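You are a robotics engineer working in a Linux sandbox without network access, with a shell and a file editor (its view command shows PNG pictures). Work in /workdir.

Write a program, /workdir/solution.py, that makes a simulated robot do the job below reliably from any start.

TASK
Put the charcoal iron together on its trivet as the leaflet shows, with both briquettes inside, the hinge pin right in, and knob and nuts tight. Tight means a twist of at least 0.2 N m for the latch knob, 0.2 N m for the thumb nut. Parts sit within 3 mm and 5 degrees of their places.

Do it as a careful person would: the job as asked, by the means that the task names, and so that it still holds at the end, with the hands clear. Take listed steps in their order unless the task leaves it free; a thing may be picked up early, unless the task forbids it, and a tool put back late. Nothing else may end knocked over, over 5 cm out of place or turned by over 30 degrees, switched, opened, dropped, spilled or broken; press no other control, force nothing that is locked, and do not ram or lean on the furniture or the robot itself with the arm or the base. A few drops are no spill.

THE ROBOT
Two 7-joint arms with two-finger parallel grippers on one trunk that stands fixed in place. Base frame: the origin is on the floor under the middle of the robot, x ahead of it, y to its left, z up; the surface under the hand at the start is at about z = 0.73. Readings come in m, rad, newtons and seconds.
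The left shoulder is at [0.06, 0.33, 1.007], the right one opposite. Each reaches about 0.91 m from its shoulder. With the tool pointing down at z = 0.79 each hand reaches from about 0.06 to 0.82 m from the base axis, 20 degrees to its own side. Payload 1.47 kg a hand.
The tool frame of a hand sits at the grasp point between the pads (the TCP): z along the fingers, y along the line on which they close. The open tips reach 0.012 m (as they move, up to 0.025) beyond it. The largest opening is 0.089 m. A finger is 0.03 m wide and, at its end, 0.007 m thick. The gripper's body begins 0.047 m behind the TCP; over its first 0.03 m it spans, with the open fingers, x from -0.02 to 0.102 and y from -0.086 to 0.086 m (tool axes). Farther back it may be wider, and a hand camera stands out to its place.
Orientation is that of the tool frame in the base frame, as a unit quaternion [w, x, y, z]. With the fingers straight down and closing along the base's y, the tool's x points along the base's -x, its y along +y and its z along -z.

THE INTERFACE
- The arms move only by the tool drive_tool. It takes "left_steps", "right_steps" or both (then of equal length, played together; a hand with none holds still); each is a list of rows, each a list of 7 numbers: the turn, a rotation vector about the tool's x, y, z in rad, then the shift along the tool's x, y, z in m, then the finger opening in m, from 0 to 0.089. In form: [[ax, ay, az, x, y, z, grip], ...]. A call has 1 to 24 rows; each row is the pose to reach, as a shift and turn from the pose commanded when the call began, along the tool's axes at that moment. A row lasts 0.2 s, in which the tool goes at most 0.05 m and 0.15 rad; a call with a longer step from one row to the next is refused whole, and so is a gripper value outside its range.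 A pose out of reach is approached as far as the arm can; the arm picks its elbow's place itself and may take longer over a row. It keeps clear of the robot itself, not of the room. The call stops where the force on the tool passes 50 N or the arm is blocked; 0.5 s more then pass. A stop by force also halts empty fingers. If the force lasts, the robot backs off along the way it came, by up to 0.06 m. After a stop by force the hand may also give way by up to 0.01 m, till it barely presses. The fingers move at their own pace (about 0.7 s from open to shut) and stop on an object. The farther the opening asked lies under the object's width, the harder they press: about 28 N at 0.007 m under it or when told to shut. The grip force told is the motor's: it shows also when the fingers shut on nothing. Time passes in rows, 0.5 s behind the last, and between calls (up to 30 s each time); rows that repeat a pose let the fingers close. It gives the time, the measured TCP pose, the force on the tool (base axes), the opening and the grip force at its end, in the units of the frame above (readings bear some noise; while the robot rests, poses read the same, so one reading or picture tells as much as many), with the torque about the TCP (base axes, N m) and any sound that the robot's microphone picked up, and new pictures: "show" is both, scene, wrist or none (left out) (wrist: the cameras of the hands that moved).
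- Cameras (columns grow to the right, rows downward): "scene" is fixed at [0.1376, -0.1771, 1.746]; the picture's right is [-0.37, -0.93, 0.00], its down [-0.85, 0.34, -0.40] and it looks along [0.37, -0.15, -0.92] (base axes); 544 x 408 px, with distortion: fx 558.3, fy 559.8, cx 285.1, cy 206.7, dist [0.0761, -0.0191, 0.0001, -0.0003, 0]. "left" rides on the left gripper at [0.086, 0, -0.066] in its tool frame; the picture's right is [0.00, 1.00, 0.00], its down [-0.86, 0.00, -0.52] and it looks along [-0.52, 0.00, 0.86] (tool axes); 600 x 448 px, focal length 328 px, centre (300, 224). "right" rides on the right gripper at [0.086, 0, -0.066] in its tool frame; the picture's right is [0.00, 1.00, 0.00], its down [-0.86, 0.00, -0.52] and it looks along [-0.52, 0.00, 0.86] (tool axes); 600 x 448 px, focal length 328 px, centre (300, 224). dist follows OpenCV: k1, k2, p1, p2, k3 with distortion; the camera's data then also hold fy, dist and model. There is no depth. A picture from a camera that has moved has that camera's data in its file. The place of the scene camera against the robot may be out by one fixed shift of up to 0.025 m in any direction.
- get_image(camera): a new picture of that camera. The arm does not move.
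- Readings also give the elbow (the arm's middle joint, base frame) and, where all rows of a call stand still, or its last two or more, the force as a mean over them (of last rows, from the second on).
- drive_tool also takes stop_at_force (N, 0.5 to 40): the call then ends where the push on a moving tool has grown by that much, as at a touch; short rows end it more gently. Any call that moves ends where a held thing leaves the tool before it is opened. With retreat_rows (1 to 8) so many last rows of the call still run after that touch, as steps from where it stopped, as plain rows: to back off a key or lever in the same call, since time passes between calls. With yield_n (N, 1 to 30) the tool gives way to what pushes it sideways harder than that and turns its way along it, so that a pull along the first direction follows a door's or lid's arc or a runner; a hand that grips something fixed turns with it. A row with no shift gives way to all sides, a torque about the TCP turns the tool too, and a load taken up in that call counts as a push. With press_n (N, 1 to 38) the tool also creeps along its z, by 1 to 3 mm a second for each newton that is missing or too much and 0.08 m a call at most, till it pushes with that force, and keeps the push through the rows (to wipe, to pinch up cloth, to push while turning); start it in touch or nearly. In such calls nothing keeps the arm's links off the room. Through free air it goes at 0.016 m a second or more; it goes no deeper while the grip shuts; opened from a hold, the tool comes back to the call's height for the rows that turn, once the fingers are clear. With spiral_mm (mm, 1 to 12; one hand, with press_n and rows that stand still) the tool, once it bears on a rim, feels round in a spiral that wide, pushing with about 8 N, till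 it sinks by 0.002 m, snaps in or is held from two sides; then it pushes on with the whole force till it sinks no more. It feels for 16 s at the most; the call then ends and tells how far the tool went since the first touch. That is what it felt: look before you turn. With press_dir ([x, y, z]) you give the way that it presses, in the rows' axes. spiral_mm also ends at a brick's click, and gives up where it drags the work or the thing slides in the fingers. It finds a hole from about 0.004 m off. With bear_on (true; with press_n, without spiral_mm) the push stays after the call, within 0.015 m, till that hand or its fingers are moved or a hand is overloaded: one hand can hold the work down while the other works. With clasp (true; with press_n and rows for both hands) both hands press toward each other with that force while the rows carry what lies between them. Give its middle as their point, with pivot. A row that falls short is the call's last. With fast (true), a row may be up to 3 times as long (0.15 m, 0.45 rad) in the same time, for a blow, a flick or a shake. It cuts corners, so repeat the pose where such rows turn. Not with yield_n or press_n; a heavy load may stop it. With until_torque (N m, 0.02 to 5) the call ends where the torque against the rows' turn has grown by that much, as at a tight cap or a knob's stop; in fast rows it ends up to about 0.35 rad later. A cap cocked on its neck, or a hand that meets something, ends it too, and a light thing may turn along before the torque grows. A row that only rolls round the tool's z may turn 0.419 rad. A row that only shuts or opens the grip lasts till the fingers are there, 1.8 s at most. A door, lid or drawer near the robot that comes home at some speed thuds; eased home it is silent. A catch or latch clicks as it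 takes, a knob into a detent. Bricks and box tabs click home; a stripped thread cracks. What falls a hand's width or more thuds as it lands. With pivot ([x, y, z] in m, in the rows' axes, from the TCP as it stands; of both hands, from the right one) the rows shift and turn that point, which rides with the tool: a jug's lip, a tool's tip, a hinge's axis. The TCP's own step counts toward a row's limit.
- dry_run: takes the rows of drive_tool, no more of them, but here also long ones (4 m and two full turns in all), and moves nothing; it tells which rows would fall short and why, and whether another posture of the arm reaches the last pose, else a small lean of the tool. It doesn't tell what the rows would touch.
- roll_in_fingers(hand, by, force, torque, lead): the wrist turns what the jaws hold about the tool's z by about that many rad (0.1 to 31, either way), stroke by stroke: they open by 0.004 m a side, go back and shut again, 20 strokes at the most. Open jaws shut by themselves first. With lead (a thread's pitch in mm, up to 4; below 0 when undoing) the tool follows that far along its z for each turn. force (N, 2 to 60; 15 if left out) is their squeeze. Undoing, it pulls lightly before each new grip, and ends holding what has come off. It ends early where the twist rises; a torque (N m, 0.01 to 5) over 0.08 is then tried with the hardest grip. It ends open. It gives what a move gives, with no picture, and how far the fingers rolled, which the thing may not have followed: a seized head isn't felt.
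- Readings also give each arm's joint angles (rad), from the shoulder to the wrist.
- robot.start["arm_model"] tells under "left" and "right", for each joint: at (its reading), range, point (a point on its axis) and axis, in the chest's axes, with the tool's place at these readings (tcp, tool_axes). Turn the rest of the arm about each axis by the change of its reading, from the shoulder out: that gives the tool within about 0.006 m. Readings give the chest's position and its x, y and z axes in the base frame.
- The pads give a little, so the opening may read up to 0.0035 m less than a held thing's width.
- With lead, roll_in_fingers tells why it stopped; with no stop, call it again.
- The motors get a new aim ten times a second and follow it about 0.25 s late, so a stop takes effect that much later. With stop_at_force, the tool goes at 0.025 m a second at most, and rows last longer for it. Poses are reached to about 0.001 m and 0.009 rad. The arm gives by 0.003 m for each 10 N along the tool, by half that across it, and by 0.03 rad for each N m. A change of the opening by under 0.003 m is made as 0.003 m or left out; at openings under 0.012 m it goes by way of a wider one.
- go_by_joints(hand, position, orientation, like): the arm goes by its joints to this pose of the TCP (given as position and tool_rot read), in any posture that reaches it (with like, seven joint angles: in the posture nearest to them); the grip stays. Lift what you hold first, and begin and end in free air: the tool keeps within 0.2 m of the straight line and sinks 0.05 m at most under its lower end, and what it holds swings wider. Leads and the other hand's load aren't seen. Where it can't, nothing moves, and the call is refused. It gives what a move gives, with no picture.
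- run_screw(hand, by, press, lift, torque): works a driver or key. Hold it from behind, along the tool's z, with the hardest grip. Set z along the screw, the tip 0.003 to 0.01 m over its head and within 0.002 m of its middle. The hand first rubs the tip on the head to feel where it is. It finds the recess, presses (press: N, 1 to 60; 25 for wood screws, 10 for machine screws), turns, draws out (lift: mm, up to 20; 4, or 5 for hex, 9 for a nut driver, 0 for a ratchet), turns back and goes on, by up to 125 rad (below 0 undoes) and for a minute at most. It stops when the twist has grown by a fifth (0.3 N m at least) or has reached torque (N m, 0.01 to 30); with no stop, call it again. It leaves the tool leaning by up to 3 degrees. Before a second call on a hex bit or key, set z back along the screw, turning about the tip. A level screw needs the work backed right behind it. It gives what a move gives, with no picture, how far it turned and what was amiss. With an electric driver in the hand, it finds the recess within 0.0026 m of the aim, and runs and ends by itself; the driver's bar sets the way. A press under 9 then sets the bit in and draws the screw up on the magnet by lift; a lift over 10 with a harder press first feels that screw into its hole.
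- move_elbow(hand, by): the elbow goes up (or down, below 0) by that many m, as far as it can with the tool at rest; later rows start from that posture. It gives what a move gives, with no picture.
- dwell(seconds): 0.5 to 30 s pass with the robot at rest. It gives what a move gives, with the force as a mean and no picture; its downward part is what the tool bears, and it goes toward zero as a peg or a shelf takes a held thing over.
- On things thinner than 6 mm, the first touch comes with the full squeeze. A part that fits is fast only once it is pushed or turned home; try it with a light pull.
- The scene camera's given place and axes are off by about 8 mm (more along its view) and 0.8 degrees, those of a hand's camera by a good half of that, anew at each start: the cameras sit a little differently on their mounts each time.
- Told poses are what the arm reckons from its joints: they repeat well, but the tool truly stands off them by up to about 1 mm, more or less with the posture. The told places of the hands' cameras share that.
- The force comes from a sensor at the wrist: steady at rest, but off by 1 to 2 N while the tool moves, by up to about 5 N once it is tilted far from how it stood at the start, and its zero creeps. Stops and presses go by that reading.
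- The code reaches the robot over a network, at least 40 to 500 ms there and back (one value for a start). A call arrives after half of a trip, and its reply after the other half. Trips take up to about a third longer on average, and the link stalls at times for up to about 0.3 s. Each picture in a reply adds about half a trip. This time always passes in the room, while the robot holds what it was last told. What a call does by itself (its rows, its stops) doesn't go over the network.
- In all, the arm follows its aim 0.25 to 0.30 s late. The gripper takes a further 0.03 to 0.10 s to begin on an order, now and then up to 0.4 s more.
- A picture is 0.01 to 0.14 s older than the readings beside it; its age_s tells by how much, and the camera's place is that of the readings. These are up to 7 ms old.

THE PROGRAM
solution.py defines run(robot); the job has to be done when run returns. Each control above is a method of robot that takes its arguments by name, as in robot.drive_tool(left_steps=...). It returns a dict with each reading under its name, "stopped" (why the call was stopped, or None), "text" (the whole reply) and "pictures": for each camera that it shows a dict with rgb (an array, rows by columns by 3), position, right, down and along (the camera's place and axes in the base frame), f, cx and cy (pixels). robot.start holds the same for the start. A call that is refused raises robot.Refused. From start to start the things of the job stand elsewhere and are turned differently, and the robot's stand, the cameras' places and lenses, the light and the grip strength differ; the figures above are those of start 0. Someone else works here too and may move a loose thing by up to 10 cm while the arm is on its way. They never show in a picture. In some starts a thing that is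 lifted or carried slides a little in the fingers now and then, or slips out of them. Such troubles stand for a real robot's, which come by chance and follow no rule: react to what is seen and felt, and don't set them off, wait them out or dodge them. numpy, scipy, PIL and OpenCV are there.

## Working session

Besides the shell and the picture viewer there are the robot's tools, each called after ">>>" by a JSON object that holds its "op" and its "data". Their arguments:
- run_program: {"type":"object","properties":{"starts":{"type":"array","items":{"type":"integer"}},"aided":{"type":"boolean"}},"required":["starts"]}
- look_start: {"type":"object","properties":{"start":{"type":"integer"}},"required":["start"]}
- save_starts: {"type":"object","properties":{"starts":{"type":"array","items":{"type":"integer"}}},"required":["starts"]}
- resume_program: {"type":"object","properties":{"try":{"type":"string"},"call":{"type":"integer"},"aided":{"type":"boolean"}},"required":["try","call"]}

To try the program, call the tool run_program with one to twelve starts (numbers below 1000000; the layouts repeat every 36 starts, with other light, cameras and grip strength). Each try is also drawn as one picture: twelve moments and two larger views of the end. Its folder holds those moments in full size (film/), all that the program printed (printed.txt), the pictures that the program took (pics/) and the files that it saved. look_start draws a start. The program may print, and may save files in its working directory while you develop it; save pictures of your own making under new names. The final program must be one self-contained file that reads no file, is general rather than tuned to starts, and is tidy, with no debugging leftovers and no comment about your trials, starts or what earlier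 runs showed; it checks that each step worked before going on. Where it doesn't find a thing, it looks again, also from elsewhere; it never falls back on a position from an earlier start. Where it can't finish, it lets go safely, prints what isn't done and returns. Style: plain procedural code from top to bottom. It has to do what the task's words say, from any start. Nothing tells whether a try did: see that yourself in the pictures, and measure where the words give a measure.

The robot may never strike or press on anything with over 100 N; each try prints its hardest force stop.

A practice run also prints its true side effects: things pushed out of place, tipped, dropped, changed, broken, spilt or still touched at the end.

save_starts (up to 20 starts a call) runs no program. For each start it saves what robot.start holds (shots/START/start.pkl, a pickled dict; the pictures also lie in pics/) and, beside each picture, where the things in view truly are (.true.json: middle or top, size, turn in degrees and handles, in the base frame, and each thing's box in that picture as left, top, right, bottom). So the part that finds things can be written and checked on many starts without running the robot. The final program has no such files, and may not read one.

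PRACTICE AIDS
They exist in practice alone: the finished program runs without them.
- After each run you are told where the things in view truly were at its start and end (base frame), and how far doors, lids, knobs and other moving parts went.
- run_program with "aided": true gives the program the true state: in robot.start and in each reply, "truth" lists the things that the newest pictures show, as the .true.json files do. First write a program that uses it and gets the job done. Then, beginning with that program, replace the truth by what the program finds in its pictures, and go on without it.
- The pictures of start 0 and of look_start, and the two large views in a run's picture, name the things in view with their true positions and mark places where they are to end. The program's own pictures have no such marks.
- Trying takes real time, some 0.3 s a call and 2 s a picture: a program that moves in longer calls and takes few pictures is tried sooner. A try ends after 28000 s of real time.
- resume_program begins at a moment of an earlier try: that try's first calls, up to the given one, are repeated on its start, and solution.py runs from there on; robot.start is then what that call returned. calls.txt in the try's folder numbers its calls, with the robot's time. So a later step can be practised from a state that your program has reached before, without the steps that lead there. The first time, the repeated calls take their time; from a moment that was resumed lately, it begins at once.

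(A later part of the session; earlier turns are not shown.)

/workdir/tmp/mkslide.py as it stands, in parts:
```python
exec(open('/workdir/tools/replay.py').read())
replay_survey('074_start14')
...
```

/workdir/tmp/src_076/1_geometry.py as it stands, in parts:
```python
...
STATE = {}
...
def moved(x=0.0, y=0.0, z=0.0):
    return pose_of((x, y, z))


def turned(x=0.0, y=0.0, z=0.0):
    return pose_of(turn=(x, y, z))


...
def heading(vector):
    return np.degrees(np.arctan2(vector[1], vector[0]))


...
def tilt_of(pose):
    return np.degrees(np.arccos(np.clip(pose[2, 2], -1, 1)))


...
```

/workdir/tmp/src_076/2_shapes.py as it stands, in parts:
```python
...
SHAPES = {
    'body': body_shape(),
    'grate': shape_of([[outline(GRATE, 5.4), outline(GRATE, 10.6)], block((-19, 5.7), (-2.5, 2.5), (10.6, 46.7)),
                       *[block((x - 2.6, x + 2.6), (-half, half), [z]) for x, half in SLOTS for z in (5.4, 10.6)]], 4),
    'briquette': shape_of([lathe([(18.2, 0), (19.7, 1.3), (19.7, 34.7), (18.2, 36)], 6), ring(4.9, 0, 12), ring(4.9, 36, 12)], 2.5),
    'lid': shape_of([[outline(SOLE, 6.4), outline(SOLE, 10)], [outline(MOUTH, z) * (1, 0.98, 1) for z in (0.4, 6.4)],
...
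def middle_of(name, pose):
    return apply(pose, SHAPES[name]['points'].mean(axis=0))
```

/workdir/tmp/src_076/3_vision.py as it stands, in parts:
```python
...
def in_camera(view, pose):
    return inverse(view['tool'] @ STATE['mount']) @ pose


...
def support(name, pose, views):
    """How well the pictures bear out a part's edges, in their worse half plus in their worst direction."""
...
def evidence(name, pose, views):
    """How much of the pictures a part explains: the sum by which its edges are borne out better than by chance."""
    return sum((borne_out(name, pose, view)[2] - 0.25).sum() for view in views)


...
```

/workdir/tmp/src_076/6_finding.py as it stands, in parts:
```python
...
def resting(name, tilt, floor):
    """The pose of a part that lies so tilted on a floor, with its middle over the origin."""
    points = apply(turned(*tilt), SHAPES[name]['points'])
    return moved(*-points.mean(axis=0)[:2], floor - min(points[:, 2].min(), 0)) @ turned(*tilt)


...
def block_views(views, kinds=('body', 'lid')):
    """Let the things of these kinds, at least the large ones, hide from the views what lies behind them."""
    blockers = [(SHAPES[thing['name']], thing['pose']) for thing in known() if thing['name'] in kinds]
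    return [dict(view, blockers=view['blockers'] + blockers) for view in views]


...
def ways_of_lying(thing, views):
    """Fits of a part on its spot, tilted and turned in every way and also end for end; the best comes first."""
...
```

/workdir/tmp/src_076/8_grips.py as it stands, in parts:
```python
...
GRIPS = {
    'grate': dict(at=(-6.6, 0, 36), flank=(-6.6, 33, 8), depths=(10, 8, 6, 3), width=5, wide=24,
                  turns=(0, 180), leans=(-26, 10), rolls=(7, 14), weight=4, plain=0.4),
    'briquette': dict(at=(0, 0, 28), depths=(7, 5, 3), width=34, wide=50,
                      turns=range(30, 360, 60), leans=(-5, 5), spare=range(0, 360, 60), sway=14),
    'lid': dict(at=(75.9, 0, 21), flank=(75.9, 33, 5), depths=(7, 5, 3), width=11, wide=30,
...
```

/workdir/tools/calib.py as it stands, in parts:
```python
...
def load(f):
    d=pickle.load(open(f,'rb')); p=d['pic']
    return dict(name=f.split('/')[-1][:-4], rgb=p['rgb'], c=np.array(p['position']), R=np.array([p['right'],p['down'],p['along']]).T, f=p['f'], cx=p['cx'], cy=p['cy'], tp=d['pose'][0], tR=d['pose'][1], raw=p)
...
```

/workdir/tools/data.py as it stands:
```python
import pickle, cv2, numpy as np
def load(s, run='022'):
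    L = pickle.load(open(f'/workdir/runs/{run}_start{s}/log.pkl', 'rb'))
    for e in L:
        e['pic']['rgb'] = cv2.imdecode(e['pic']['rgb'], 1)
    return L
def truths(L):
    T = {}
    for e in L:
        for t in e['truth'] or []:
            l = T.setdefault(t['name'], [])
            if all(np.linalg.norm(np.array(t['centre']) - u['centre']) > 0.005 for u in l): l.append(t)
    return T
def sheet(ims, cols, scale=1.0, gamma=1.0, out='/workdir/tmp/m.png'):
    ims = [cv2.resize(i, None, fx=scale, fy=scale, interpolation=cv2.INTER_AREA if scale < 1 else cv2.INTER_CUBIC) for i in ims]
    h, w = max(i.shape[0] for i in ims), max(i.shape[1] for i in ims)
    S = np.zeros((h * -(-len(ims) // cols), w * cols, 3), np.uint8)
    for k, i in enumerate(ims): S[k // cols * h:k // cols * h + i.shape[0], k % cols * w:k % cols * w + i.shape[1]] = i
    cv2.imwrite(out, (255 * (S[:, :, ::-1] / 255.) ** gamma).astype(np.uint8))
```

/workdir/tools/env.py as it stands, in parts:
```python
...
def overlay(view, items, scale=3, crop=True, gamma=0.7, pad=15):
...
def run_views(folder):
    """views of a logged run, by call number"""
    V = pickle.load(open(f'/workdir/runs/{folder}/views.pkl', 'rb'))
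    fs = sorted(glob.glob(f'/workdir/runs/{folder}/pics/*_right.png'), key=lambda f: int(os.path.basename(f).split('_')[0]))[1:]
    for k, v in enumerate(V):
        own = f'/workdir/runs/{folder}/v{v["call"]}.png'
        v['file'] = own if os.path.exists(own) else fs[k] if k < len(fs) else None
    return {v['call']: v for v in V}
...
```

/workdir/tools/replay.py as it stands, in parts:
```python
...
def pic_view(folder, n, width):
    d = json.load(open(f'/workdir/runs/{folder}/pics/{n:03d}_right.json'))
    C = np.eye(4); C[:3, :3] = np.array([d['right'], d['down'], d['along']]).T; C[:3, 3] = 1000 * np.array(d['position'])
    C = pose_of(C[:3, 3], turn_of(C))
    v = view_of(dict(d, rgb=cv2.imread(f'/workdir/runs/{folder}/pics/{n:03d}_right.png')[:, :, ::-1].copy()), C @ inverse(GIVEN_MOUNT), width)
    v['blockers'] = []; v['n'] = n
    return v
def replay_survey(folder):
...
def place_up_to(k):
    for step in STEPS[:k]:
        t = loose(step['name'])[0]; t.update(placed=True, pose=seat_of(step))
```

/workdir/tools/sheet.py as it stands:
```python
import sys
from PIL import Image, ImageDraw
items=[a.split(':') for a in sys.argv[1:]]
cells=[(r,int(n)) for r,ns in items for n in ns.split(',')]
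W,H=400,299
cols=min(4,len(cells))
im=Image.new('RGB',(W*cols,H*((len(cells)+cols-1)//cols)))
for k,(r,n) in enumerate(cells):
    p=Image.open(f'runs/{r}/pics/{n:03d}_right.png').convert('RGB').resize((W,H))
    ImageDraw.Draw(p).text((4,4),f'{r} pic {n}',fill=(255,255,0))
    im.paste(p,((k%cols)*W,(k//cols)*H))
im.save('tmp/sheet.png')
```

```bash
cd /workdir && cat src/9_job.py; cat tools/lying.py; cat dev/log.py
```

```text
# ------------------------------------------------------------------ putting parts in their places

SNUG, TIGHT, FIRM, PITCH = 0.2, 0.23, 0.3, 1.0


def seat_of(step):
    return thing_named(step['base'])['pose'] @ step['seat']


def yaw_for(step):
    return heading(thing_named(step['base'])['pose'][:3, 0]) + step['yaw']


def tool_at(step, rise=0.0):
    """The tool pose at which the held part stands that far over its place."""
    wanted = pointing_down((0, 0, 0), yaw_for(step)) @ STATE['hold']
    return moved(z=rise) @ spun_like(step['name'], seat_of(step), wanted) @ inverse(STATE['hold'])


def sight_iron(name, views):
    """Fit the body, or the lid and then its rod ends, afresh, with whatever else stands in the pictures' way."""
    thing = thing_named(name)
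    others = [(SHAPES[other['name']], other['pose']) for other in known() if other.get('placed') and other is not thing]
    views = [dict(view, blockers=view['blockers'] + others) for view in views]
    near, far = (fit(name, thing['pose'], views, (doubt, doubt, 0.4, 0.01, 0.01, 0.5 * doubt)) for doubt in (0.5, 6))
    pose = far if support(name, far, views) > 1.2 * support(name, near, views) + 0.05 else near
    if name == 'lid':
        pose = fit('rod ends', pose, views, (1, 1, 0.1, 0.01, 0.01, 0.1))
    score = support(name, pose, views)
    if score > 0.15 * STATE['clarity']:
        change = pose @ inverse(thing['pose'])
        for other in known():
            if other.get('placed') or other['name'] in ('body', 'trivet'):
                other['pose'] = change @ other['pose']
    return score


def hover(step, start):
    """Bring the held part to where its way in starts, measuring the iron and the hold on the way.

    A heavy part goes straight there at first, rather than hang half over the rim.
    """
    sides = () if 'weight' in GRIPS[step['name']] and not STATE['setbacks'] else (55, -55)
    for _ in range(3):
        views = []
        for pose in sorted((aloft(aloft(start()) @ moved(y=side)) for side in sides), key=lambda pose: length((pose - STATE['aim'])[:2, 3])):
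            travel(pose)
            views.append(take_view())
        if views:
            measure_hold(views)
            sight_iron(step['base'], views)
        travel(moved(z=10) @ start())
        views.append(take_view())
        sight_iron(step['base'], views)
        change, STATE['free force'] = measure_hold(views[-1:]), force()
        if not ready_to_place(step['name'], STATE['hold']):
            raise Setback('it has slid in the fingers')
        if change < 2:
            return


def work_in(start, goal, limit, row, pitch, tries, slack=0.8):
    """Feel the held part along a line; returns how far short it stays.

    Wherever it catches, a spiral of offsets is tried round a middle that gives way to what pushes from the side.
    """
    way, whole = unit(goal[:3, 3] - start[:3, 3]), length(goal[:3, 3] - start[:3, 3])
    across = unit(np.cross(way, (0.3, 0.5, 0.8)))
    centre, best, count = np.zeros(3), 0.0, 0
    while count < tries:
        offset = centre + pitch * np.sqrt(count) * (np.cos(2.4 * count) * across + np.sin(2.4 * count) * np.cross(way, across))
        move(moved(*offset + max(best - 2.5, 0) * way) @ start, anchored=count > 0)
        stopped = move(moved(*offset) @ goal, step=row, anchored=True, stop_at_force=limit)
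        gone = (tool_pose()[:3, 3] - start[:3, 3]) @ way
        if not stopped or gone > whole - slack:
            return 0.0
        if gone > best + min(2.5 * row, 2):
            centre, count = offset, 0
        best, count = max(best, gone), count + 1
        shift((max(best - 2.5, 0) - gone) * way, rest=0, anchored=True)
        push = np.cross(way, np.cross(force() - STATE['free force'], way))
        if length(push) > 1:
            centre = centre + min(0.3 * length(push), 0.8) * unit(push)
    return whole - best


def find_hole(step, depth):
    """Get the held part over the end of its stud or rod and that far down it."""
    hover(step, lambda: tool_at(step, step['entry']))
    tries = 22 * min(STATE['setbacks'] + 1, 3)
    if work_in(tool_at(step, step['entry'] + 3), tool_at(step, step['entry'] - depth), 1.2, 0.4, 0.5, tries):
        raise Setback("its hole wasn't found")


def lower(step, limit, row, pitch):
    """Let the held part down from where it is, with no second push once it is seated; returns how far over its place it stays."""
    seated = tool_at(step)[2, 3]
    work_in(STATE['aim'], moved(z=seated - 5 - STATE['aim'][2, 3]) @ STATE['aim'], limit, row, pitch, 9, slack=6.8)
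    if tool_pose()[2, 3] > seated + 0.8:
        feel(moved(z=seated - 5 - STATE['aim'][2, 3]) @ STATE['aim'], min(limit, 3), 0.8)
    return tool_pose()[2, 3] - seated


def lay_inside(step):
    hover(step, lambda: tool_at(step, step['entry']))
    move(tool_at(step, step['entry']))
    if abs(lower(step, 3, 2, 0.3)) > 4:
        raise Setback("it doesn't come down on its place")
    let_go(step['release'], 10)


def close_lid(step):
    find_hole(step, 5)
    if abs(lower(step, 2.5, 0.8, 0.3)) > 2.5:
        raise Setback("it doesn't come down on its place")
    let_go(step['release'], 10)


def slip_on(step):
    """Slide a part down its rod; if it binds on the way, let it go and press it down with the finger tips."""
    find_hole(step, 5)
    part, high = STATE['held'], lower(step, 7, 2.5, 0.55)
    let_go(step['release'], 10)
    if high > 2:
        top = apply(seat_of(step), (0, 0, SHAPES[step['name']]['points'][:, 2].max()))
        touch = pointing_down(top + finger_reach(13) * UP, yaw_of(STATE['aim']))
        shift((touch[2, 3] + high + 8 - STATE['aim'][2, 3]) * UP, step=15)
        STATE['width'] = 13
        move(moved(z=high + 8) @ touch, rest=2)
        for _ in range(3):
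            high = feel(moved(z=-4) @ touch, 8, 2) - 4
            shift(15 * UP)
            if high < 2:
                break
        part['pose'] = moved(z=high) @ seat_of(step)
    if abs(high) > 3.5:
        raise Setback("it doesn't come down on its place")


def push_pin(step):
    """Start the pin through the lugs, then push it home by its head with the edge of one finger."""
    def drawn_back(distance):
        return moved(*-distance * along) @ tool_at(step)

    along, width = seat_of(step)[:3, 0], GRIPS['pin']['width'] + 6
    hover(step, lambda: drawn_back(54))
    front = 16 - STATE['hold'][0, 3]
    if work_in(drawn_back(52), drawn_back(27 + front), 2.5, 0.8, 0.6, 14) > 8:
        move(drawn_back(56), step=3)
        raise Setback("it doesn't go into the lugs")
    pin, seat = STATE['held'], seat_of(step)
    pin['pose'], STATE['held'] = tool_pose() @ STATE['hold'], None
    set_grip(width)
    home = seat @ pointing_down((-18 - 15.7, width / 2 + 4.6, finger_reach(width) - 5), 180)
    behind = moved(*((pin['pose'] - seat)[:3, 3] @ along - 5) * along) @ home
    shift((behind - STATE['aim'])[:3, 3] @ along * along, step=8)
    move(behind)
    for limit in (2.5, 4.0, 8.0, 8.0, 12.0):
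        feel(moved(*6 * along) @ home, limit, 0.7)
        out = (home - tool_pose())[:3, 3] @ along
        if out < 1 and limit > 3 or out < 2 and limit > 4:
            break
    shift(-8 * along)
    pin['pose'] = moved(*-out * along) @ seat
    if not -4.5 < out < 2.5:
        raise Impasse("the pin doesn't go home")


def tight(twists):
    """Whether the twists read show that it is firm, or else tight and turned on till the fingers slip."""
    return max(twists, default=0) > (TIGHT if len(twists) > 20 else FIRM)


def turn_home(step, rest_twist, twists):
    """Turn the gripped knob or nut to the end of a stroke; once it is snug, go by small steps and note the twist at each."""
    def left():
        return wrap(yaw_of(STATE['aim']) - yaw_for(step)) + step['stroke']

    poses = rolls(STATE['aim'], left())
    if drive(poses + poses[-1:], anchored=True, until_torque=SNUG):
        while left() > -10 and not tight(twists):
            drive([STATE['aim'] @ turned(z=3)] * 3, anchored=True)
            twists.append(twist() - rest_twist)


def screw_on(step):
    """Start a knob or nut on its thread, then run it down and tighten it in strokes."""
    find_hole(step, 4.2)
    rest_twist, twists = twist(), []
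    feel(moved(z=-6) @ STATE['aim'], 3, 0.4)
    axis, rise = (tool_pose() @ STATE['hold'])[:2, 3], tool_pose()[2, 3] - tool_at(step)[2, 3]
    STATE['held']['pose'], STATE['held'] = seat_of(step), None
    shift(-0.8 * UP, anchored=True)
    for turns in np.arange(0, 10, step['stroke'] / 360):
        before = tool_pose()
        turn_home(step, rest_twist, twists)
        if tight(twists):
            let_go(step['release'], 10)
            if rise - turns * PITCH > 3:
                raise Impasse(f"the {step['name']} binds before it is down")
            return
        swing = turned(z=yaw_of(tool_pose()) - yaw_of(before))[:2, :2]
        axis += 0.3 * (np.linalg.solve(np.eye(2) - swing, tool_pose()[:2, 3] - swing @ before[:2, 3]) - axis)
        grip = pointing_down((*axis, seat_of(step)[2, 3] + 3 + finger_reach(opening())), yaw_of(STATE['aim']) + step['stroke'])
        poses = [STATE['aim']] + rolls(STATE['aim'], -step['stroke']) + [grip]
        drive(poses, [step['release']] * len(poses))
        rest_twist = twist()
        drive([STATE['aim'], moved(z=-0.6) @ STATE['aim']], [0, 0], anchored=True)
        if opening() < 0.8 * GRIPS[step['name']]['width']:
            break
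    let_go(step['release'], 10)
    raise Setback("it doesn't come tight")


STEPS = [
    dict(name='grate', way=lay_inside, base='body', seat=moved(80.4, 0, 12), yaw=180, entry=64, release=16),
    *[dict(name='briquette', way=lay_inside, base='body', seat=moved(x, 0, 23), yaw=210, entry=52, release=39) for x in (32, 114)],
    dict(name='lid', way=close_lid, base='body', seat=moved(0, 0, 66), yaw=0, entry=16, release=28),
    dict(name='pin', way=push_pin, base='body', seat=moved(HINGE_X, -22.5, HINGE_Z) @ turned(z=90), yaw=270),
    dict(name='knob', way=screw_on, base='body', seat=moved(STUD_X, 0, 77), yaw=210, entry=11.5, release=36, stroke=60),
    *[dict(name='pillar', way=slip_on, base='lid', seat=moved(x, 0, LID_TOP), yaw=270, entry=94.5, release=30) for x in ROD_XS],
    dict(name='handle', way=slip_on, base='lid', seat=moved(75, 0, 67), yaw=180, entry=38.5, release=40),
    *[dict(name='nut', way=screw_on, base='lid', seat=moved(x, 0, 93), yaw=330, entry=12.5, release=38, stroke=120) for x in ROD_XS],
]


def carry_out(step):
    for setbacks in range(12):
        STATE['setbacks'] = setbacks
        try:
            fetch(step['name'])
            part = STATE['held']
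            step['way'](step)
            part.update(placed=True, pose=spun_like(step['name'], seat_of(step), part['pose']))
            return True
        except Setback as setback:
            print(f"{step['name']}: {setback}")
    return False


def withdraw():
    """Put down what the hand still holds and lift the hand clear."""
    for _ in range(4):
        try:
            if STATE['held']:
                set_down()
            travel(aloft(moved(z=max(STATE['table'] + 280 - STATE['aim'][2, 3], 0)) @ STATE['aim']))
            return
        except Setback as setback:
            print(f'withdrawing the hand: {setback}')


def run(robot):
    begin(robot)
    left = list(STEPS)
    try:
        survey()
        while left and carry_out(left[0]):
            left.pop(0)
    except (Setback, Impasse) as trouble:
        print(trouble)
    withdraw()
    print('not done: ' + ', '.join(step['name'] for step in left) if left else 'done')
exec(open('/workdir/tools/env.py').read())
def searches(folder):
    """list of lists of views: consecutive search pictures"""
    V = run_views(folder); out = []; last = None
    for c, v in V.items():
        if 'search' in v['stack']:
            key = [(t['name'], bool(t.get('lost'))) for t in v['things']]
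            if last is None or last != key: out.append([])
            out[-1].append(v); last = key
        else: last = None
    return out
def load_state(folder):
    import re
    V = run_views(folder); vs = [as_view(v) for v in list(V.values())[:12]]
    m = re.search(r'table (\S+) side (\S+) clar (\S+)', open(f'/workdir/runs/{folder}/trace.txt').read())
    STATE.update(table=float(m[1]), side=float(m[2]), clarity=float(m[3]), doubted=[], shoulder=np.array([60., -330, 1007]))
    STATE['area'] = pickle.load(open(f'/workdir/runs/{folder}/state0.pkl', 'rb'))['state']['area']
    STATE['table colour'] = np.median(np.vstack([view['rgb'][:280:4, ::4].reshape(-1, 3) for view in vs]), axis=0)
def colours(name, pose, views):
    corners, seen = SHAPES[name]['corners'][0], []
    for view in views:
        points = apply(in_camera(view, pose), (corners + corners.mean(axis=0)) / 2)
        pixels = pixels_of(view, points)
        keep = in_frame(view, pixels) & ~hidden(view['hand'], apply(STATE['mount'], points), STATE['mount'][:3, 3])
        seen += [view['rgb'][row, column] for column, row in pixels[keep].astype(int)]
    if not seen: return np.nan, np.nan
    _, g, b = np.log((np.array(seen) + 5.0) / (STATE['table colour'] + 5)).T
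    return np.median(g), np.median(g - b)


# ---- dev hook
import pickle, sys, time, traceback, copy, os
np.set_printoptions(suppress=True, linewidth=200, precision=1)
_TR, _MV, _V, _N = open('trace.txt', 'w'), open('moves.txt', 'w'), [], [0]
_NAMES = {'charcoal iron body': 'body', 'iron lid': 'lid', 'fire grate': 'grate', 'charcoal briquette': 'briquette', 'wooden handle': 'handle', 'hinge pin': 'pin', 'latch knob': 'knob', 'thumb nut': 'nut', 'handle pillar': 'pillar'}
_MID = dict(body=(87.5, 0, 44.5), lid=(87.5, 0, 53), grate=(0, 0, 24), briquette=(0, 0, 18), handle=(0, 0, 13), pin=(14.5, 0, 0), knob=(0, 0, 15.5), nut=(0, 0, 7), pillar=(0, 0, 28))
_T = {}
def log(*a):
    print('%4d %5.0f' % (_N[0], STATE['reply']['time']), *a, file=_TR, flush=True)
def _ps(P):
    return '%s y%.1f t%.1f' % (P[:3, 3], heading(P[:3, 0]), tilt_of(P))
def _ts(P):
    return '%s y%.1f t%.1f' % (P[:3, 3], yaw_of(P) % 360, 180 - tilt_of(P))
def _err(name, pose):
    c = apply(pose, _MID.get(name, (0, 0, 0)))
    ts = [t for t in _T.get('now') or [] if _NAMES.get(t['name']) == name]
    if not ts: return ''
    t = min(ts, key=lambda t: length(1000 * np.array(t['centre']) - c))
    return 'err %s dy%.1f truetilt %s' % (c - 1000 * np.array(t['centre']), wrap(heading(pose[:3, 0]) - t['yaw'] - dict(pin=90, knob=30).get(name, 0), KINDS[name][1]), t['tilt'])
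_call = call
def call(name, **a):
    _N[0] += 1
    r = _call(name, **a)
    if r.get('truth'): _T['now'] = r['truth']
    f, st = sys._getframe(1), []
    while f and f.f_code.co_name != 'run':
        if f.f_code.co_name not in ('w', 'drive', 'carry_out'): st.append(f.f_code.co_name)
        f = f.f_back
    extra = [l for l in r['text'].split('\n') if not l.startswith(('time', 'left', 'right', 'chest', 'pictures', 'truth'))]
    print(_N[0], '%.1f' % r['time'], '/'.join(st[::-1]), len(a.get('right_steps', ())), _ts(tool_pose()), 'F', force(), 'T', r['right_ft_torque'], 'w%.1f' % opening(), r['right_gripper_force'], 'el%.0f/%.0f' % (elbow_swing(), 1000 * r['right_elbow'][1] - max(STATE['side'], -999)), 'j' + ','.join('%.0f' % v for v in np.degrees(r['right_joint angles'])), '|'.join(extra)[:200], file=_MV, flush=True)
    if name == 'go_by_joints': log('RESTORED', np.degrees(r['right_joint angles']))
    if 'leant' in r['text']: log('LEANT', '|'.join(extra)[:100])
    if name == 'move_elbow': log('ELBOW now %.0f' % elbow_swing())
    if r['stopped'] and 'stop_at_force' not in a and 'until_torque' not in a: log('STOPPED', r['stopped'], '/'.join(st[::-1]))
    if 'right' in (r.get('pictures') or {}):
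        p = r['pictures']['right']
        _V.append(dict(call=_N[0], stack=st[::-1], tool=tool_pose(), width=opening(), hold=STATE.get('hold'), held=STATE['held'] and STATE['held']['name'], mount=STATE['mount'], truth=r.get('truth'),
                       pic={k: v for k, v in p.items() if k != 'rgb'}, things=copy.deepcopy(STATE['things'])))
    return r
_track = track
def track(aim, anchored):
    e = inverse(aim) @ tool_pose()
    if not STATE['reply']['stopped'] and (length(e[:3, 3]) > 4 or length(turn_of(e)) > 2.5): log('ASTRAY', e[:3, 3], turn_of(e), np.degrees(STATE['reply']['right_joint angles']))
    _track(aim, anchored)
def _wrap(name, before=None, after=None):
    if name not in globals(): return
    f = globals()[name]
    def w(*a, **k):
        b = before and before(*a, **k)
        if b: log(name, b)
        try: r = f(*a, **k)
        except Setback as e:
            if not getattr(e, 'told', 0): log(name, 'SETBACK', e); e.told = 1
            raise
        s = after and after(r, *a, **k)
        if s: log(name, '->', s)
        return r
    globals()[name] = w
def _snap(step):
    pickle.dump(_V, open('views.pkl', 'wb'))
    k = next(i for i, s in enumerate(STEPS) if s is step)
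    pickle.dump(dict(state={a: b for a, b in STATE.items() if a not in ('robot', 'reply', 'first views')}, call=_N[0], step=k), open('state%d.pkl' % k, 'wb'))
    return '==== %d %s' % (k, step['name'])
def _lean(h): return '%s lean %.1f side %.1f' % (h[:3, 3], -np.degrees(np.arctan2(h[0, 2], -h[2, 2])), np.degrees(h[1, 2]))
_wrap('carry_out', _snap)
_wrap('take_stock', None, lambda r, v: 'table %.1f side %.0f clar %.2f mount %s %s\n' % (STATE['table'], STATE['side'], STATE['clarity'], (inverse(GIVEN_MOUNT) @ STATE['mount'])[:3, 3], turn_of(inverse(GIVEN_MOUNT) @ STATE['mount'])) + '\n'.join('      %s %s %.2f' % (t['name'], _ps(t['pose']), t.get('score', 0)) for t in STATE['things']))
_wrap('plan_grip', None, lambda r, t, *tr, **k: (tr and '%s tool %s w%d hold %s' % (t['name'], _ts(r['tool']), r['wide'], _lean(r['hold']))) if r else 'NONE')
_wrap('in_the_way', None, lambda r, t: 'of %s: %s' % (t['name'], [o['name'] for o in r]))
_wrap('plan_shove', None, lambda r, t, tr: '%s tool %s by %s' % (t['name'], _ts(r['tool']), r['shove']) if r else 'NONE')
_wrap('sight', None, lambda r, t, v: '%s s%.2f %s' % (_ps(t['pose']), support(t['name'], t['pose'], block_views(v[-1:])), _err(t['name'], t['pose'])))
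_wrap('reconsider', None, lambda r, t, v: t.get('upset') and '%s s%.2f %s' % (_ps(t['pose']), support(t['name'], t['pose'], block_views(v)), _err(t['name'], t['pose'])))
_wrap('pick_up', None, lambda r, t, p: 'w%.1f hold %s' % (opening(), _lean(STATE['hold'])))
_wrap('measure_hold', None, lambda r, v: '%s s%.2f %s' % (_lean(STATE['hold']), support(STATE['held']['name'], STATE['hold'], [dict(u, tool=np.eye(4), blockers=()) for u in v]), _err(STATE['held']['name'], tool_pose() @ STATE['hold'])))
_wrap('sight_iron', None, lambda r, n, v: '%s %s s%.2f %s' % (n, _ps(thing_named(n)['pose']), r, _err(n, thing_named(n)['pose'])))
def _w0(*a, **k): _T['w0'] = _N[0], a[0][:3, 3]
_wrap('work_in', _w0, lambda r, *a, **k: 'short %.1f calls %d moved %s' % (r, _N[0] - _T['w0'][0], tool_pose()[:3, 3] - _T['w0'][1]))
_wrap('lower', None, lambda r, *a, **k: '%.1f' % r)
_wrap('feel', None, lambda r, *a, **k: r and '%.1f F %s' % (r, force()))
_wrap('let_go', lambda *a, **k: 'F %s T %s' % (force(), twist()))
def _s0(): _T['was'] = [t for t in STATE['things'] if t.get('lost')]; return 'for ' + ' '.join(n for n in GRIPS if lacking(n))
_wrap('search', _s0, lambda r: ' '.join('%s %s s%.2f %s' % (t['name'], _ps(t['pose']), t['score'], _err(t['name'], t['pose'])) for t in _T['was'] if not t['lost']) + ' lacking: ' + ' '.join(n for n in GRIPS if lacking(n)))
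_wrap('set_down', lambda *a: 'start')
_wrap('confirm', None, lambda r, s, p: '%.1f' % r)
_wrap('turn_home', None, lambda r, s, t0, ts: ts and 'yaw %.0f rest %.2f: %s' % (yaw_of(tool_pose()) % 360, t0, ' '.join('%.2f' % t for t in ts)))
_wrap('screw_on', None, lambda r, s: 'strokes done')
_wrap('withdraw', None, lambda r: STATE['robot'].start.get('truth') and take_view() and 'FINAL ' + ' '.join(_err(t['name'], t['pose']).replace('err', t['name']) for t in STATE['things'] if t.get('placed')))
import fcntl
cv2.setNumThreads(1)
def _locked(name):
    f = globals()[name]
    def w(*a, **k):
        if _T.get('lock'): return f(*a, **k)
        _T['lock'] = True
        with open('/tmp/heavy%d.lock' % (os.getpid() % 3), 'w') as h:
            fcntl.flock(h, fcntl.LOCK_EX)
            try: return f(*a, **k)
            finally: _T['lock'] = False
    globals()[name] = w
for _n in ('find_body', 'take_stock', 'find_anywhere'): _locked(_n)
_run = run
def run(robot):
    try:
        if 'RESUME' in globals():
            d = pickle.load(open(RESUME, 'rb'))
            STATE.update(d['state'], robot=robot, reply=robot.start); _N[0] = d['call']
            STATE['aim'] = tool_pose()
            globals()['begin'] = globals()['survey'] = lambda *a: None
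            _all = list(STEPS)
            _co = globals()['carry_out']
            globals()['carry_out'] = lambda s: True if [i for i, t in enumerate(STEPS) if t is s][0] < d['step'] or [i for i, t in enumerate(STEPS) if t is s][0] >= globals().get('UPTO', 99) else _co(s)
        _run(robot)
    except Exception:
        log(traceback.format_exc()); print(traceback.format_exc()[-600:])
    pickle.dump(_V, open('views.pkl', 'wb'))
    log('END cpu %.0f' % time.process_time())
```

```bash
cd /workdir && ls runs/076_start906 tmp/keep | head -40; cat tools/env.py; grep -n "wrist" runs/076_start906/calls.txt | wc -l; head -5 runs/076_start906/calls.txt | cut -c1-300; ls runs/076_start906/pics | wc -l; ls runs/076_start906/pics/*_right.png | sed 's/.*\///; s/_right.png//' | tr '\n' ' '
```

```text
runs/076_start906:
calls.txt
film
film.png
pics
printed.txt
solution.py

tmp/keep:
068_start740
070_start925
076_start906
import sys, pickle, time; sys.path.insert(0, '/workdir/tools')
from data import *
import glob
for f in sorted(glob.glob(__import__('os').environ.get('SRC','/workdir/src')+'/*.py')): exec(compile(open(f).read(), f, 'exec'))
np.set_printoptions(suppress=True, linewidth=170, precision=2)
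NOMINAL = GIVEN_MOUNT; STATE['mount'] = NOMINAL.copy()
NAMES = {'charcoal iron body': 'body', 'iron lid': 'lid', 'fire grate': 'grate', 'charcoal briquette': 'briquette', 'wooden handle': 'handle', 'hinge pin': 'pin', 'latch knob': 'knob', 'thumb nut': 'nut', 'handle pillar': 'pillar'}
MID = dict(body=(87.5, 0, 44.5), lid=(87.5, 0, 53), grate=(0, 0, 24), briquette=(0, 0, 18), handle=(0, 0, 13), pin=(14.5, 0, 0), knob=(0, 0, 15.5), nut=(0, 0, 7), pillar=(0, 0, 28))
def true_pose(t):
    n = NAMES[t['name']]
    return moved(*(np.array(t['centre']) * 1000)) @ turned(z=t['yaw'] + dict(pin=90, knob=30).get(n, 0)) @ moved(*(-np.array(MID[n])))
def mkview(e, camrot=True):
    tp, tR = e['pose']; T = np.eye(4); T[:3, :3] = tR; T[:3, 3] = np.array(tp) * 1000
    p = e['pic']
    if camrot: T[:3, :3] = np.array([p['right'], p['down'], p['along']]).T @ NOMINAL[:3, :3].T
    T = pose_of(T[:3, 3], turn_of(T))
    v = view_of(p, T, e['w'] * 1000); v['tag'] = e.get('tag'); v['blockers'] = []; return v
def overlay(view, items, scale=3, crop=True, gamma=0.7, pad=15):
    im = cv2.resize((255 * (view['rgb'] / 255.) ** gamma).astype(np.uint8), None, fx=scale, fy=scale, interpolation=cv2.INTER_CUBIC); allp = []
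    for shape, cam in items:
        f, px, n = sighted(shape, view, cam); allp.append(px)
        for p in px: cv2.circle(im, tuple(np.rint(((p + 0.5) * scale - 0.5) * 4).astype(int)), 3, (0, 255, 0), -1, cv2.LINE_AA, 2)
    allp = np.vstack(allp)
    if crop and len(allp):
        a, b = np.maximum(allp.min(0) - pad, 0).astype(int) * scale, (allp.max(0) + pad).astype(int) * scale
        im = im[a[1]:b[1], a[0]:b[0]]
    return im
def incam(view, pose): return inverse(view['tool'] @ STATE['mount']) @ pose
import os, json
def run_views(folder):
    """views of a logged run, by call number"""
    V = pickle.load(open(f'/workdir/runs/{folder}/views.pkl', 'rb'))
    fs = sorted(glob.glob(f'/workdir/runs/{folder}/pics/*_right.png'), key=lambda f: int(os.path.basename(f).split('_')[0]))[1:]
    for k, v in enumerate(V):
        own = f'/workdir/runs/{folder}/v{v["call"]}.png'
        v['file'] = own if os.path.exists(own) else fs[k] if k < len(fs) else None
    return {v['call']: v for v in V}
def as_view(v):
    STATE['mount'] = v['mount']; STATE['things'] = v['things']; STATE['held'] = None
    w = view_of(dict(v['pic'], rgb=cv2.imread(v['file'])[:, :, ::-1].copy()), v['tool'], v['width'])
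    w['blockers'] = [(SHAPES[v['held']], v['tool'] @ v['hold'])] if v['held'] else []
    return w
def truth_of(v, name):
    return [true_pose(t) for t in v['truth'] if NAMES.get(t['name']) == name]
0
1 3.8 s drive_tool
2 6.5 s drive_tool
3 9.6 s drive_tool
4 11.2 s drive_tool
5 12.1 s drive_tool
718
000 006 009 012 015 019 022 025 028 031 034 037 040 045 049 053 058 062 064 070 075 087 090 092 098 1001 1003 1005 1010 1012 1015 1018 1020 1022 1024 1026 1028 102 1030 1032 1034 1039 104 1052 1062 1064 1066 1068 1070 1072 1077 1079 107 1081 1083 1085 1087 1089 1091 1093 1095 1097 1099 1104 1106 1108 1110 1112 1114 1117 1119 1121 1123 1125 1127 1132 1135 1141 1143 1145 1147 1149 1151 1156 1158 1160 1162 1164 1166 1169 1171 1173 1175 1177 1179 1183 1186 1188 118 1190 1192 1194 1196 1198 1200 1202 1204 1206 1211 1214 1218 1220 1222 1224 1226 1228 122 1231 1233 1235 1237 1239 1241 1243 1245 1247 1249 124 1251 1253 1256 1259 130 133 135 139 149 152 154 160 165 176 178 180 186 190 192 196 214 216 218 223 227 229 232 366 369 371 376 379 381 385 398 400 403 408 411 413 416 428 430 432 437 442 444 448 458 460 462 468 472 474 477 559 562 565 570 586 590 594 597 599 601 603 605 613 615 617 619 621 623 625 627 629 631 633 635 640 642 644 646 648 650 653 655 657 659 661 663 669 673 678 680 682 684 686 688 693 695 697 699 701 703 706 708 710 712 714 716 721 724 726 728 730 732 734 736 738 740 742 744 747 751 756 758 760 762 764 766 770 772 774 777 779 781 783 785 787 789 791 793 796 799 801 803 805 807 809 813 816 818 820 822 824 827 829 831 833 835 837 841 844 846 848 851 853 855 857 859 861 863 865 869 872 875 877 879 881 883 885 890 893 895 897 899 901 903 905 907 909 911 913 916 920 922 924 926 928 931 934 936 938 940 942 944 947 950 952 954 956 958 963 966 969 972 974 976 978 981 984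 986 988 991 993 995 997 999 
```

```bash
cd /workdir && python3 tools/sheet.py 076_start906:559,563,566,570,586,590,669,673 2>&1 | tail -2; ls runs/076_start906/pics | sed -n '1,4p'
```

```text
    fp = builtins.open(filename, "rb")
FileNotFoundError: [Errno 2] No such file or directory: 'runs/076_start906/pics/563_right.png'
000_left.json
000_left.png
000_right.json
000_right.png
```

```bash
cd /workdir && cat > tmp/r906.py <<'EOF'
exec(open('/workdir/tools/replay.py').read())
F='076_start906'
replay_survey(F)
print('clarity', STATE['clarity'], 'table', STATE['table'], 'side', STATE['side'])
for t in STATE['things']: print(t['name'], t['pose'][:3,3], round(tilt_of(t['pose']),1), round(t.get('score',0),2))
# body / lid may have stayed
place_up_to(10)
nut = [t for t in STATE['things'] if t['name']=='nut' and not t.get('placed')]
print(len(nut))
for pics in ((586,590),(669,673)):
    V=[pic_view(F,n,40) for n in pics]
    th=dict(name='nut', pose=moved(443,-63)@turned(z=-120)@resting('nut',(0,90,0),STATE['table']))
    Vb=block_views(V,('body',*GRIPS))
    for r in ways_of_lying(th,Vb):
        print(pics, middle_of('nut',r['pose']), heading(r['pose'][:3,2]).round(), tilt_of(r['pose']).round(), 'score', round(r['score'],2), 'sup', [round(support('nut',r['pose'],[v]),2) for v in Vb], 'ev', round(evidence('nut',r['pose'],Vb),1))
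    best=ways_of_lying(th,Vb)[0]
    ims=[overlay(v,[(SHAPES['nut'],in_camera(v,best['pose']))],scale=5) for v in V]
    ims+=[overlay(v,[(SHAPES['nut'],in_camera(v,best['pose']))],scale=5)*0 for v in V[:0]]
    H=max(i.shape[0] for i in ims)
    cv2.imwrite(f'/workdir/tmp/o{pics[0]}.png', np.hstack([np.pad(i,((0,H-i.shape[0]),(0,0),(0,0))) for i in ims])[:,:,::-1])
a,b=cv2.imread('/workdir/tmp/o586.png'),cv2.imread('/workdir/tmp/o669.png')
W=max(a.shape[1],b.shape[1])
cv2.imwrite('/workdir/tmp/o.png',np.vstack([np.pad(i,((0,0),(0,W-i.shape[1]),(0,0))) for i in (a,b)]))
EOF
OMP_NUM_THREADS=1 python3 tmp/r906.py
```

```text
clarity 0.9977249173926919 table 728.7079391476705 side -652.0
body [ 460.48 -203.59  745.71] 0.0 1.0
trivet [ 460.48 -203.59  745.71] 0.0 0
handle [ 298.32 -384.38  729.12] 0.0 1.08
grate [451.99 -64.11 728.99] 0.0 1.07
board [ 465.62 -513.4   728.87] 0.0 0.74
lid [ 582.55 -239.59  728.87] 0.0 0.6
pin [ 473.54 -568.5   744.48] 0.0 0.7
pillar [ 341.94 -277.78  728.93] 0.0 0.96
nut [ 458.86 -504.11  736.78] 0.0 0.92
briquette [320.78 -40.14 728.8 ] 0.0 0.87
briquette [ 313.16 -176.2   728.83] 0.0 0.85
pillar [ 365.14 -370.29  728.97] 0.0 0.85
knob [ 405.39 -534.29  736.55] 0.0 0.77
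nut [ 422.72 -437.88  736.26] 52.1 0.86
1
(586, 590) [443.86 -61.84 741.55] -29.0 88.0 score 0.46 sup [np.float64(0.22), np.float64(0.52)] ev 46.3
(586, 590) [443.83 -61.92 741.52] -29.0 88.0 score 0.44 sup [np.float64(0.23), np.float64(0.49)] ev 46.0
(586, 590) [445.61 -64.35 741.54] 146.0 86.0 score 0.45 sup [np.float64(0.41), np.float64(0.35)] ev 30.8
(586, 590) [445.59 -64.36 741.53] 146.0 86.0 score 0.45 sup [np.float64(0.41), np.float64(0.34)] ev 30.4
(669, 673) [442.17 -60.36 741.48] -30.0 89.0 score 0.44 sup [np.float64(0.34), np.float64(0.44)] ev 47.3
(669, 673) [444.63 -61.33 741.53] 149.0 87.0 score 0.2 sup [np.float64(0.17), np.float64(0.17)] ev 0.9
(669, 673) [444.52 -61.56 741.52] 149.0 87.0 score 0.2 sup [np.float64(0.16), np.float64(0.17)] ev 0.7
(669, 673) [429.53 -58.65 743.17] -0.0 117.0 score 0.15 sup [np.float64(0.06), np.float64(0.16)] ev 0.4
```

View /workdir/tmp/o.png

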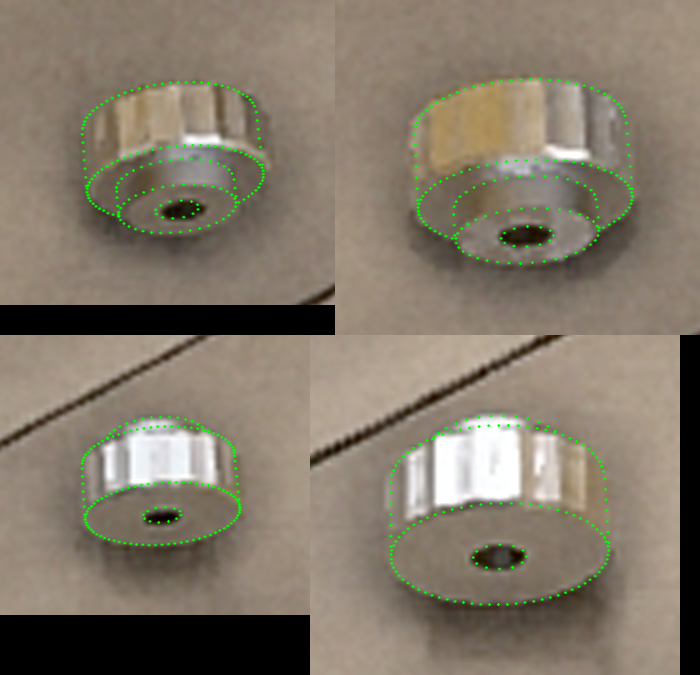

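```bash
cd /workdir && md5sum solution.py && cat tools/bench.py && cat tools/mkbench.py
```

```text
ade117ed71d8c6f5e6bba697f81fdd10  solution.py
"""python3 tools/bench.py half(0/1) tag [filter]: run find_anywhere on each lying part of the benchmark; caches all finds"""
__name__='x'
exec(open('/workdir/tools/mkbench.py').read())
jobs=[]
for f in sorted(glob.glob('/workdir/tmp/bench/*.pkl')):
    B=pickle.load(open(f,'rb'))
    jobs+=[(f,i) for i,p in enumerate(B['parts']) if (10<p['tilt']<170 or p['name']=='pin') and (len(sys.argv)<4 or any(k in f+p['name'] for k in sys.argv[3].split(',')))]
out=[]
for f,i in jobs[int(sys.argv[1])::2]:
    B=pickle.load(open(f,'rb')); p=B['parts'][i]; STATE.update(B['state']); W=[unpack(e) for e in B['scans']]; STATE['first views']=[unpack(e) for e in B['first']]
    for g,views in enumerate((W[:12],W[6:24])):
        me=dict(name=p['name'],pose=p['pose'],lost=True)
        STATE['things']=list(B['state']['things'])+[q for q in B['parts'] if q is not p]+[me]
        for n in GRIPS:
            STATE['things']+=[dict(name=n,pose=moved(3000,3000,0),score=1) for _ in range(lacking(n)-(n==p['name']))]
        t0=time.process_time(); found=find_anywhere(views); dt=time.process_time()-t0; sure=not me['lost']; me['lost']=True
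        found=[t for t in found if not any(overlap(t,o) for o in known())]
        for t in found:
            t['d']=length(apply(t['pose'],MID[t['name']])-p['centre']); t['credit']=credit(t)/STATE['clarity']
            t['before']=support(t['name'],t['pose'],block_views(STATE['first views']))/STATE['clarity'] if t['credit']>0.15 else 0
        good=max([t for t in found if t['d']<14],key=lambda t:t['credit'],default=None); bad=max([t for t in found if t['d']>=14],key=lambda t:t['credit'],default=None)
        print(os.path.basename(f)[:-4],p['name'][:4],'t%d g%d'%(p['tilt'],g),'good',good and '%.2f/%.2f d%.0f'%(good['credit'],good['before'],good['d']),'bad',bad and '%.2f/%.2f'%(bad['credit'],bad['before']),'%.0fs'%dt,'WRONG'*int(bool(bad and (not good or bad['credit']>good['credit']))),flush=True)
        out.append(dict(f=f,i=i,g=g,found=found,part=p))
    pickle.dump(out,open('/workdir/tmp/bench_%s%s.pkl'%(sys.argv[2],sys.argv[1]),'wb'))
exec(open('/workdir/tools/replay.py').read())
os.makedirs('/workdir/tmp/bench',exist_ok=True)
def pack(v): return dict(png=open(v['file'],'rb').read(),pic=v['pic'],tool=v['tool'],width=v['width'])
def unpack(e):
    w=view_of(dict(e['pic'],rgb=cv2.imdecode(np.frombuffer(e['png'],np.uint8),1)[:,:,::-1].copy()),e['tool'],e['width']); w['blockers']=[]; return w
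if __name__=='__main__':
  for folder in sys.argv[1:]:
    V=list(run_views(folder).values()); S=pickle.load(open(f'/workdir/runs/{folder}/scatter.pkl','rb')); state=pickle.load(open(f'/workdir/runs/{folder}/survey.pkl','rb'))
    STATE.update(state,things=[t for t in S['things'] if not t.get('lost')],held=None,doubted=[],tried=[])
    scans=V[S['n0']:]; W=[unpack(pack(v)) for v in scans]; T=[]
    for v in scans:
        for u in v['truth'] or []:
            if u['name'] in NAMES and u['centre'][2]>0.7 and all(length(np.array(u['centre'])-o['centre'])>0.004 for o in T): T.append(u)
    base=[t for t in STATE['things'] if t['name'] in('body','trivet','board') or any(NAMES[u['name']]==t['name'] and length(apply(t['pose'],MID[t['name']])-1000*np.array(u['centre']))<5 for u in T)]
    STATE['things']=list(base); parts=[]
    for u in T:
        n,c=NAMES[u['name']],1000*np.array(u['centre'])
        if any(t['name']==n and length(apply(t['pose'],MID[n])-c)<5 for t in base) or n=='body': continue
        pose=turned(y=u['tilt']-90*(n=='pin')); pose=moved(*c-apply(pose,MID[n])-(0,0,1))@pose
        t=dict(name=n,pose=pose); vs=block_views([w for w in W if shows(w,n,pose)])
        best=(ways_of_lying(t,vs) or [dict(t,score=0)])[0]; d=length(apply(best['pose'],MID[n])-c)
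        print(folder[9:],n,'tilt',u['tilt'],'z%.0f'%c[2],'fit t%.0f d%.0f s%.2f'%(tilt_of(best['pose']),d,best['score']/STATE['clarity']),flush=True)
        parts.append(dict(best if d<8 else dict(t,score=0),centre=c,tilt=u['tilt']))
    pickle.dump(dict(state=dict(STATE,things=base),parts=parts,first=[pack(v) for v in V[:12]],scans=[pack(v) for v in scans]),open(f'/workdir/tmp/bench/{folder[9:]}.pkl','wb'))
```

```bash
cd /workdir; grep -l "something else" runs/*/printed.txt runs/*/trace.txt 2>/dev/null | head -30; ls runs | wc -l; ls tmp/bench; df -h /workdir | tail -1
```

```text
runs/039_start37/printed.txt
runs/039_start43/printed.txt
runs/040_start16/printed.txt
runs/050_start726/printed.txt
runs/072_start961/printed.txt
runs/076_start906/printed.txt
runs/039_start37/trace.txt
runs/039_start43/trace.txt
runs/040_start16/trace.txt
runs/072_start961/trace.txt
198
1009.pkl
1013.pkl
1019.pkl
1026.pkl
1033.pkl
1040.pkl
740.pkl
925.pkl
/dev/vda        252G  6.9G   75G   9% /
```

```bash
cd /workdir && python3 - <<'EOF'
import json,glob,os,numpy as np
F='runs/076_start906'
ns=sorted(int(os.path.basename(f).split('_')[0]) for f in glob.glob(F+'/pics/*_right.json'))
print(len(ns))
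for n in ns:
    if n<555: continue
    d=json.load(open(f'{F}/pics/{n:03d}_right.json'))
    p=np.array(d['position'])*1000; a=np.array(d['along'])
    if p[2]<1010:
        print(n, p.round(), (p+a*(735-p[2])/a[2]).round())
EOF
```

```text
357
559 [ 373. -502.  957.] [ 374. -402.  735.]
562 [ 421. -512.  930.] [ 422. -416.  735.]
565 [ 420. -516.  880.] [ 422. -445.  735.]
570 [ 422. -521.  859.] [ 422. -458.  735.]
586 [369.  37. 959.] [456. -12. 735.]
590 [371. -17. 921.] [435. -58. 735.]
669 [ 515. -161.  997.] [ 415. -103.  735.]
673 [ 520. -108.  918.] [452. -66. 735.]
747 [424. 108. 957.] [560. 133. 735.]
751 [441. 165. 890.] [578. 159. 735.]
869 [526.  40. 948.] [583. 120. 735.]
872 [505.  97. 920.] [594. 160. 735.]
916 [520.  25. 936.] [   489. -12445.    735.]
1039 [ 544. -140.  876.] [ 766. -197.  735.]
1052 [ 628. -238.  984.] [ 677. -187.  735.]
1132 [ 522. -168.  980.] [ 426. -111.  735.]
1135 [ 521. -109.  914.] [457. -70. 735.]
1211 [536.  -4. 956.] [480. 121. 735.]
1214 [460.  13. 917.] [438.  91. 735.]
```

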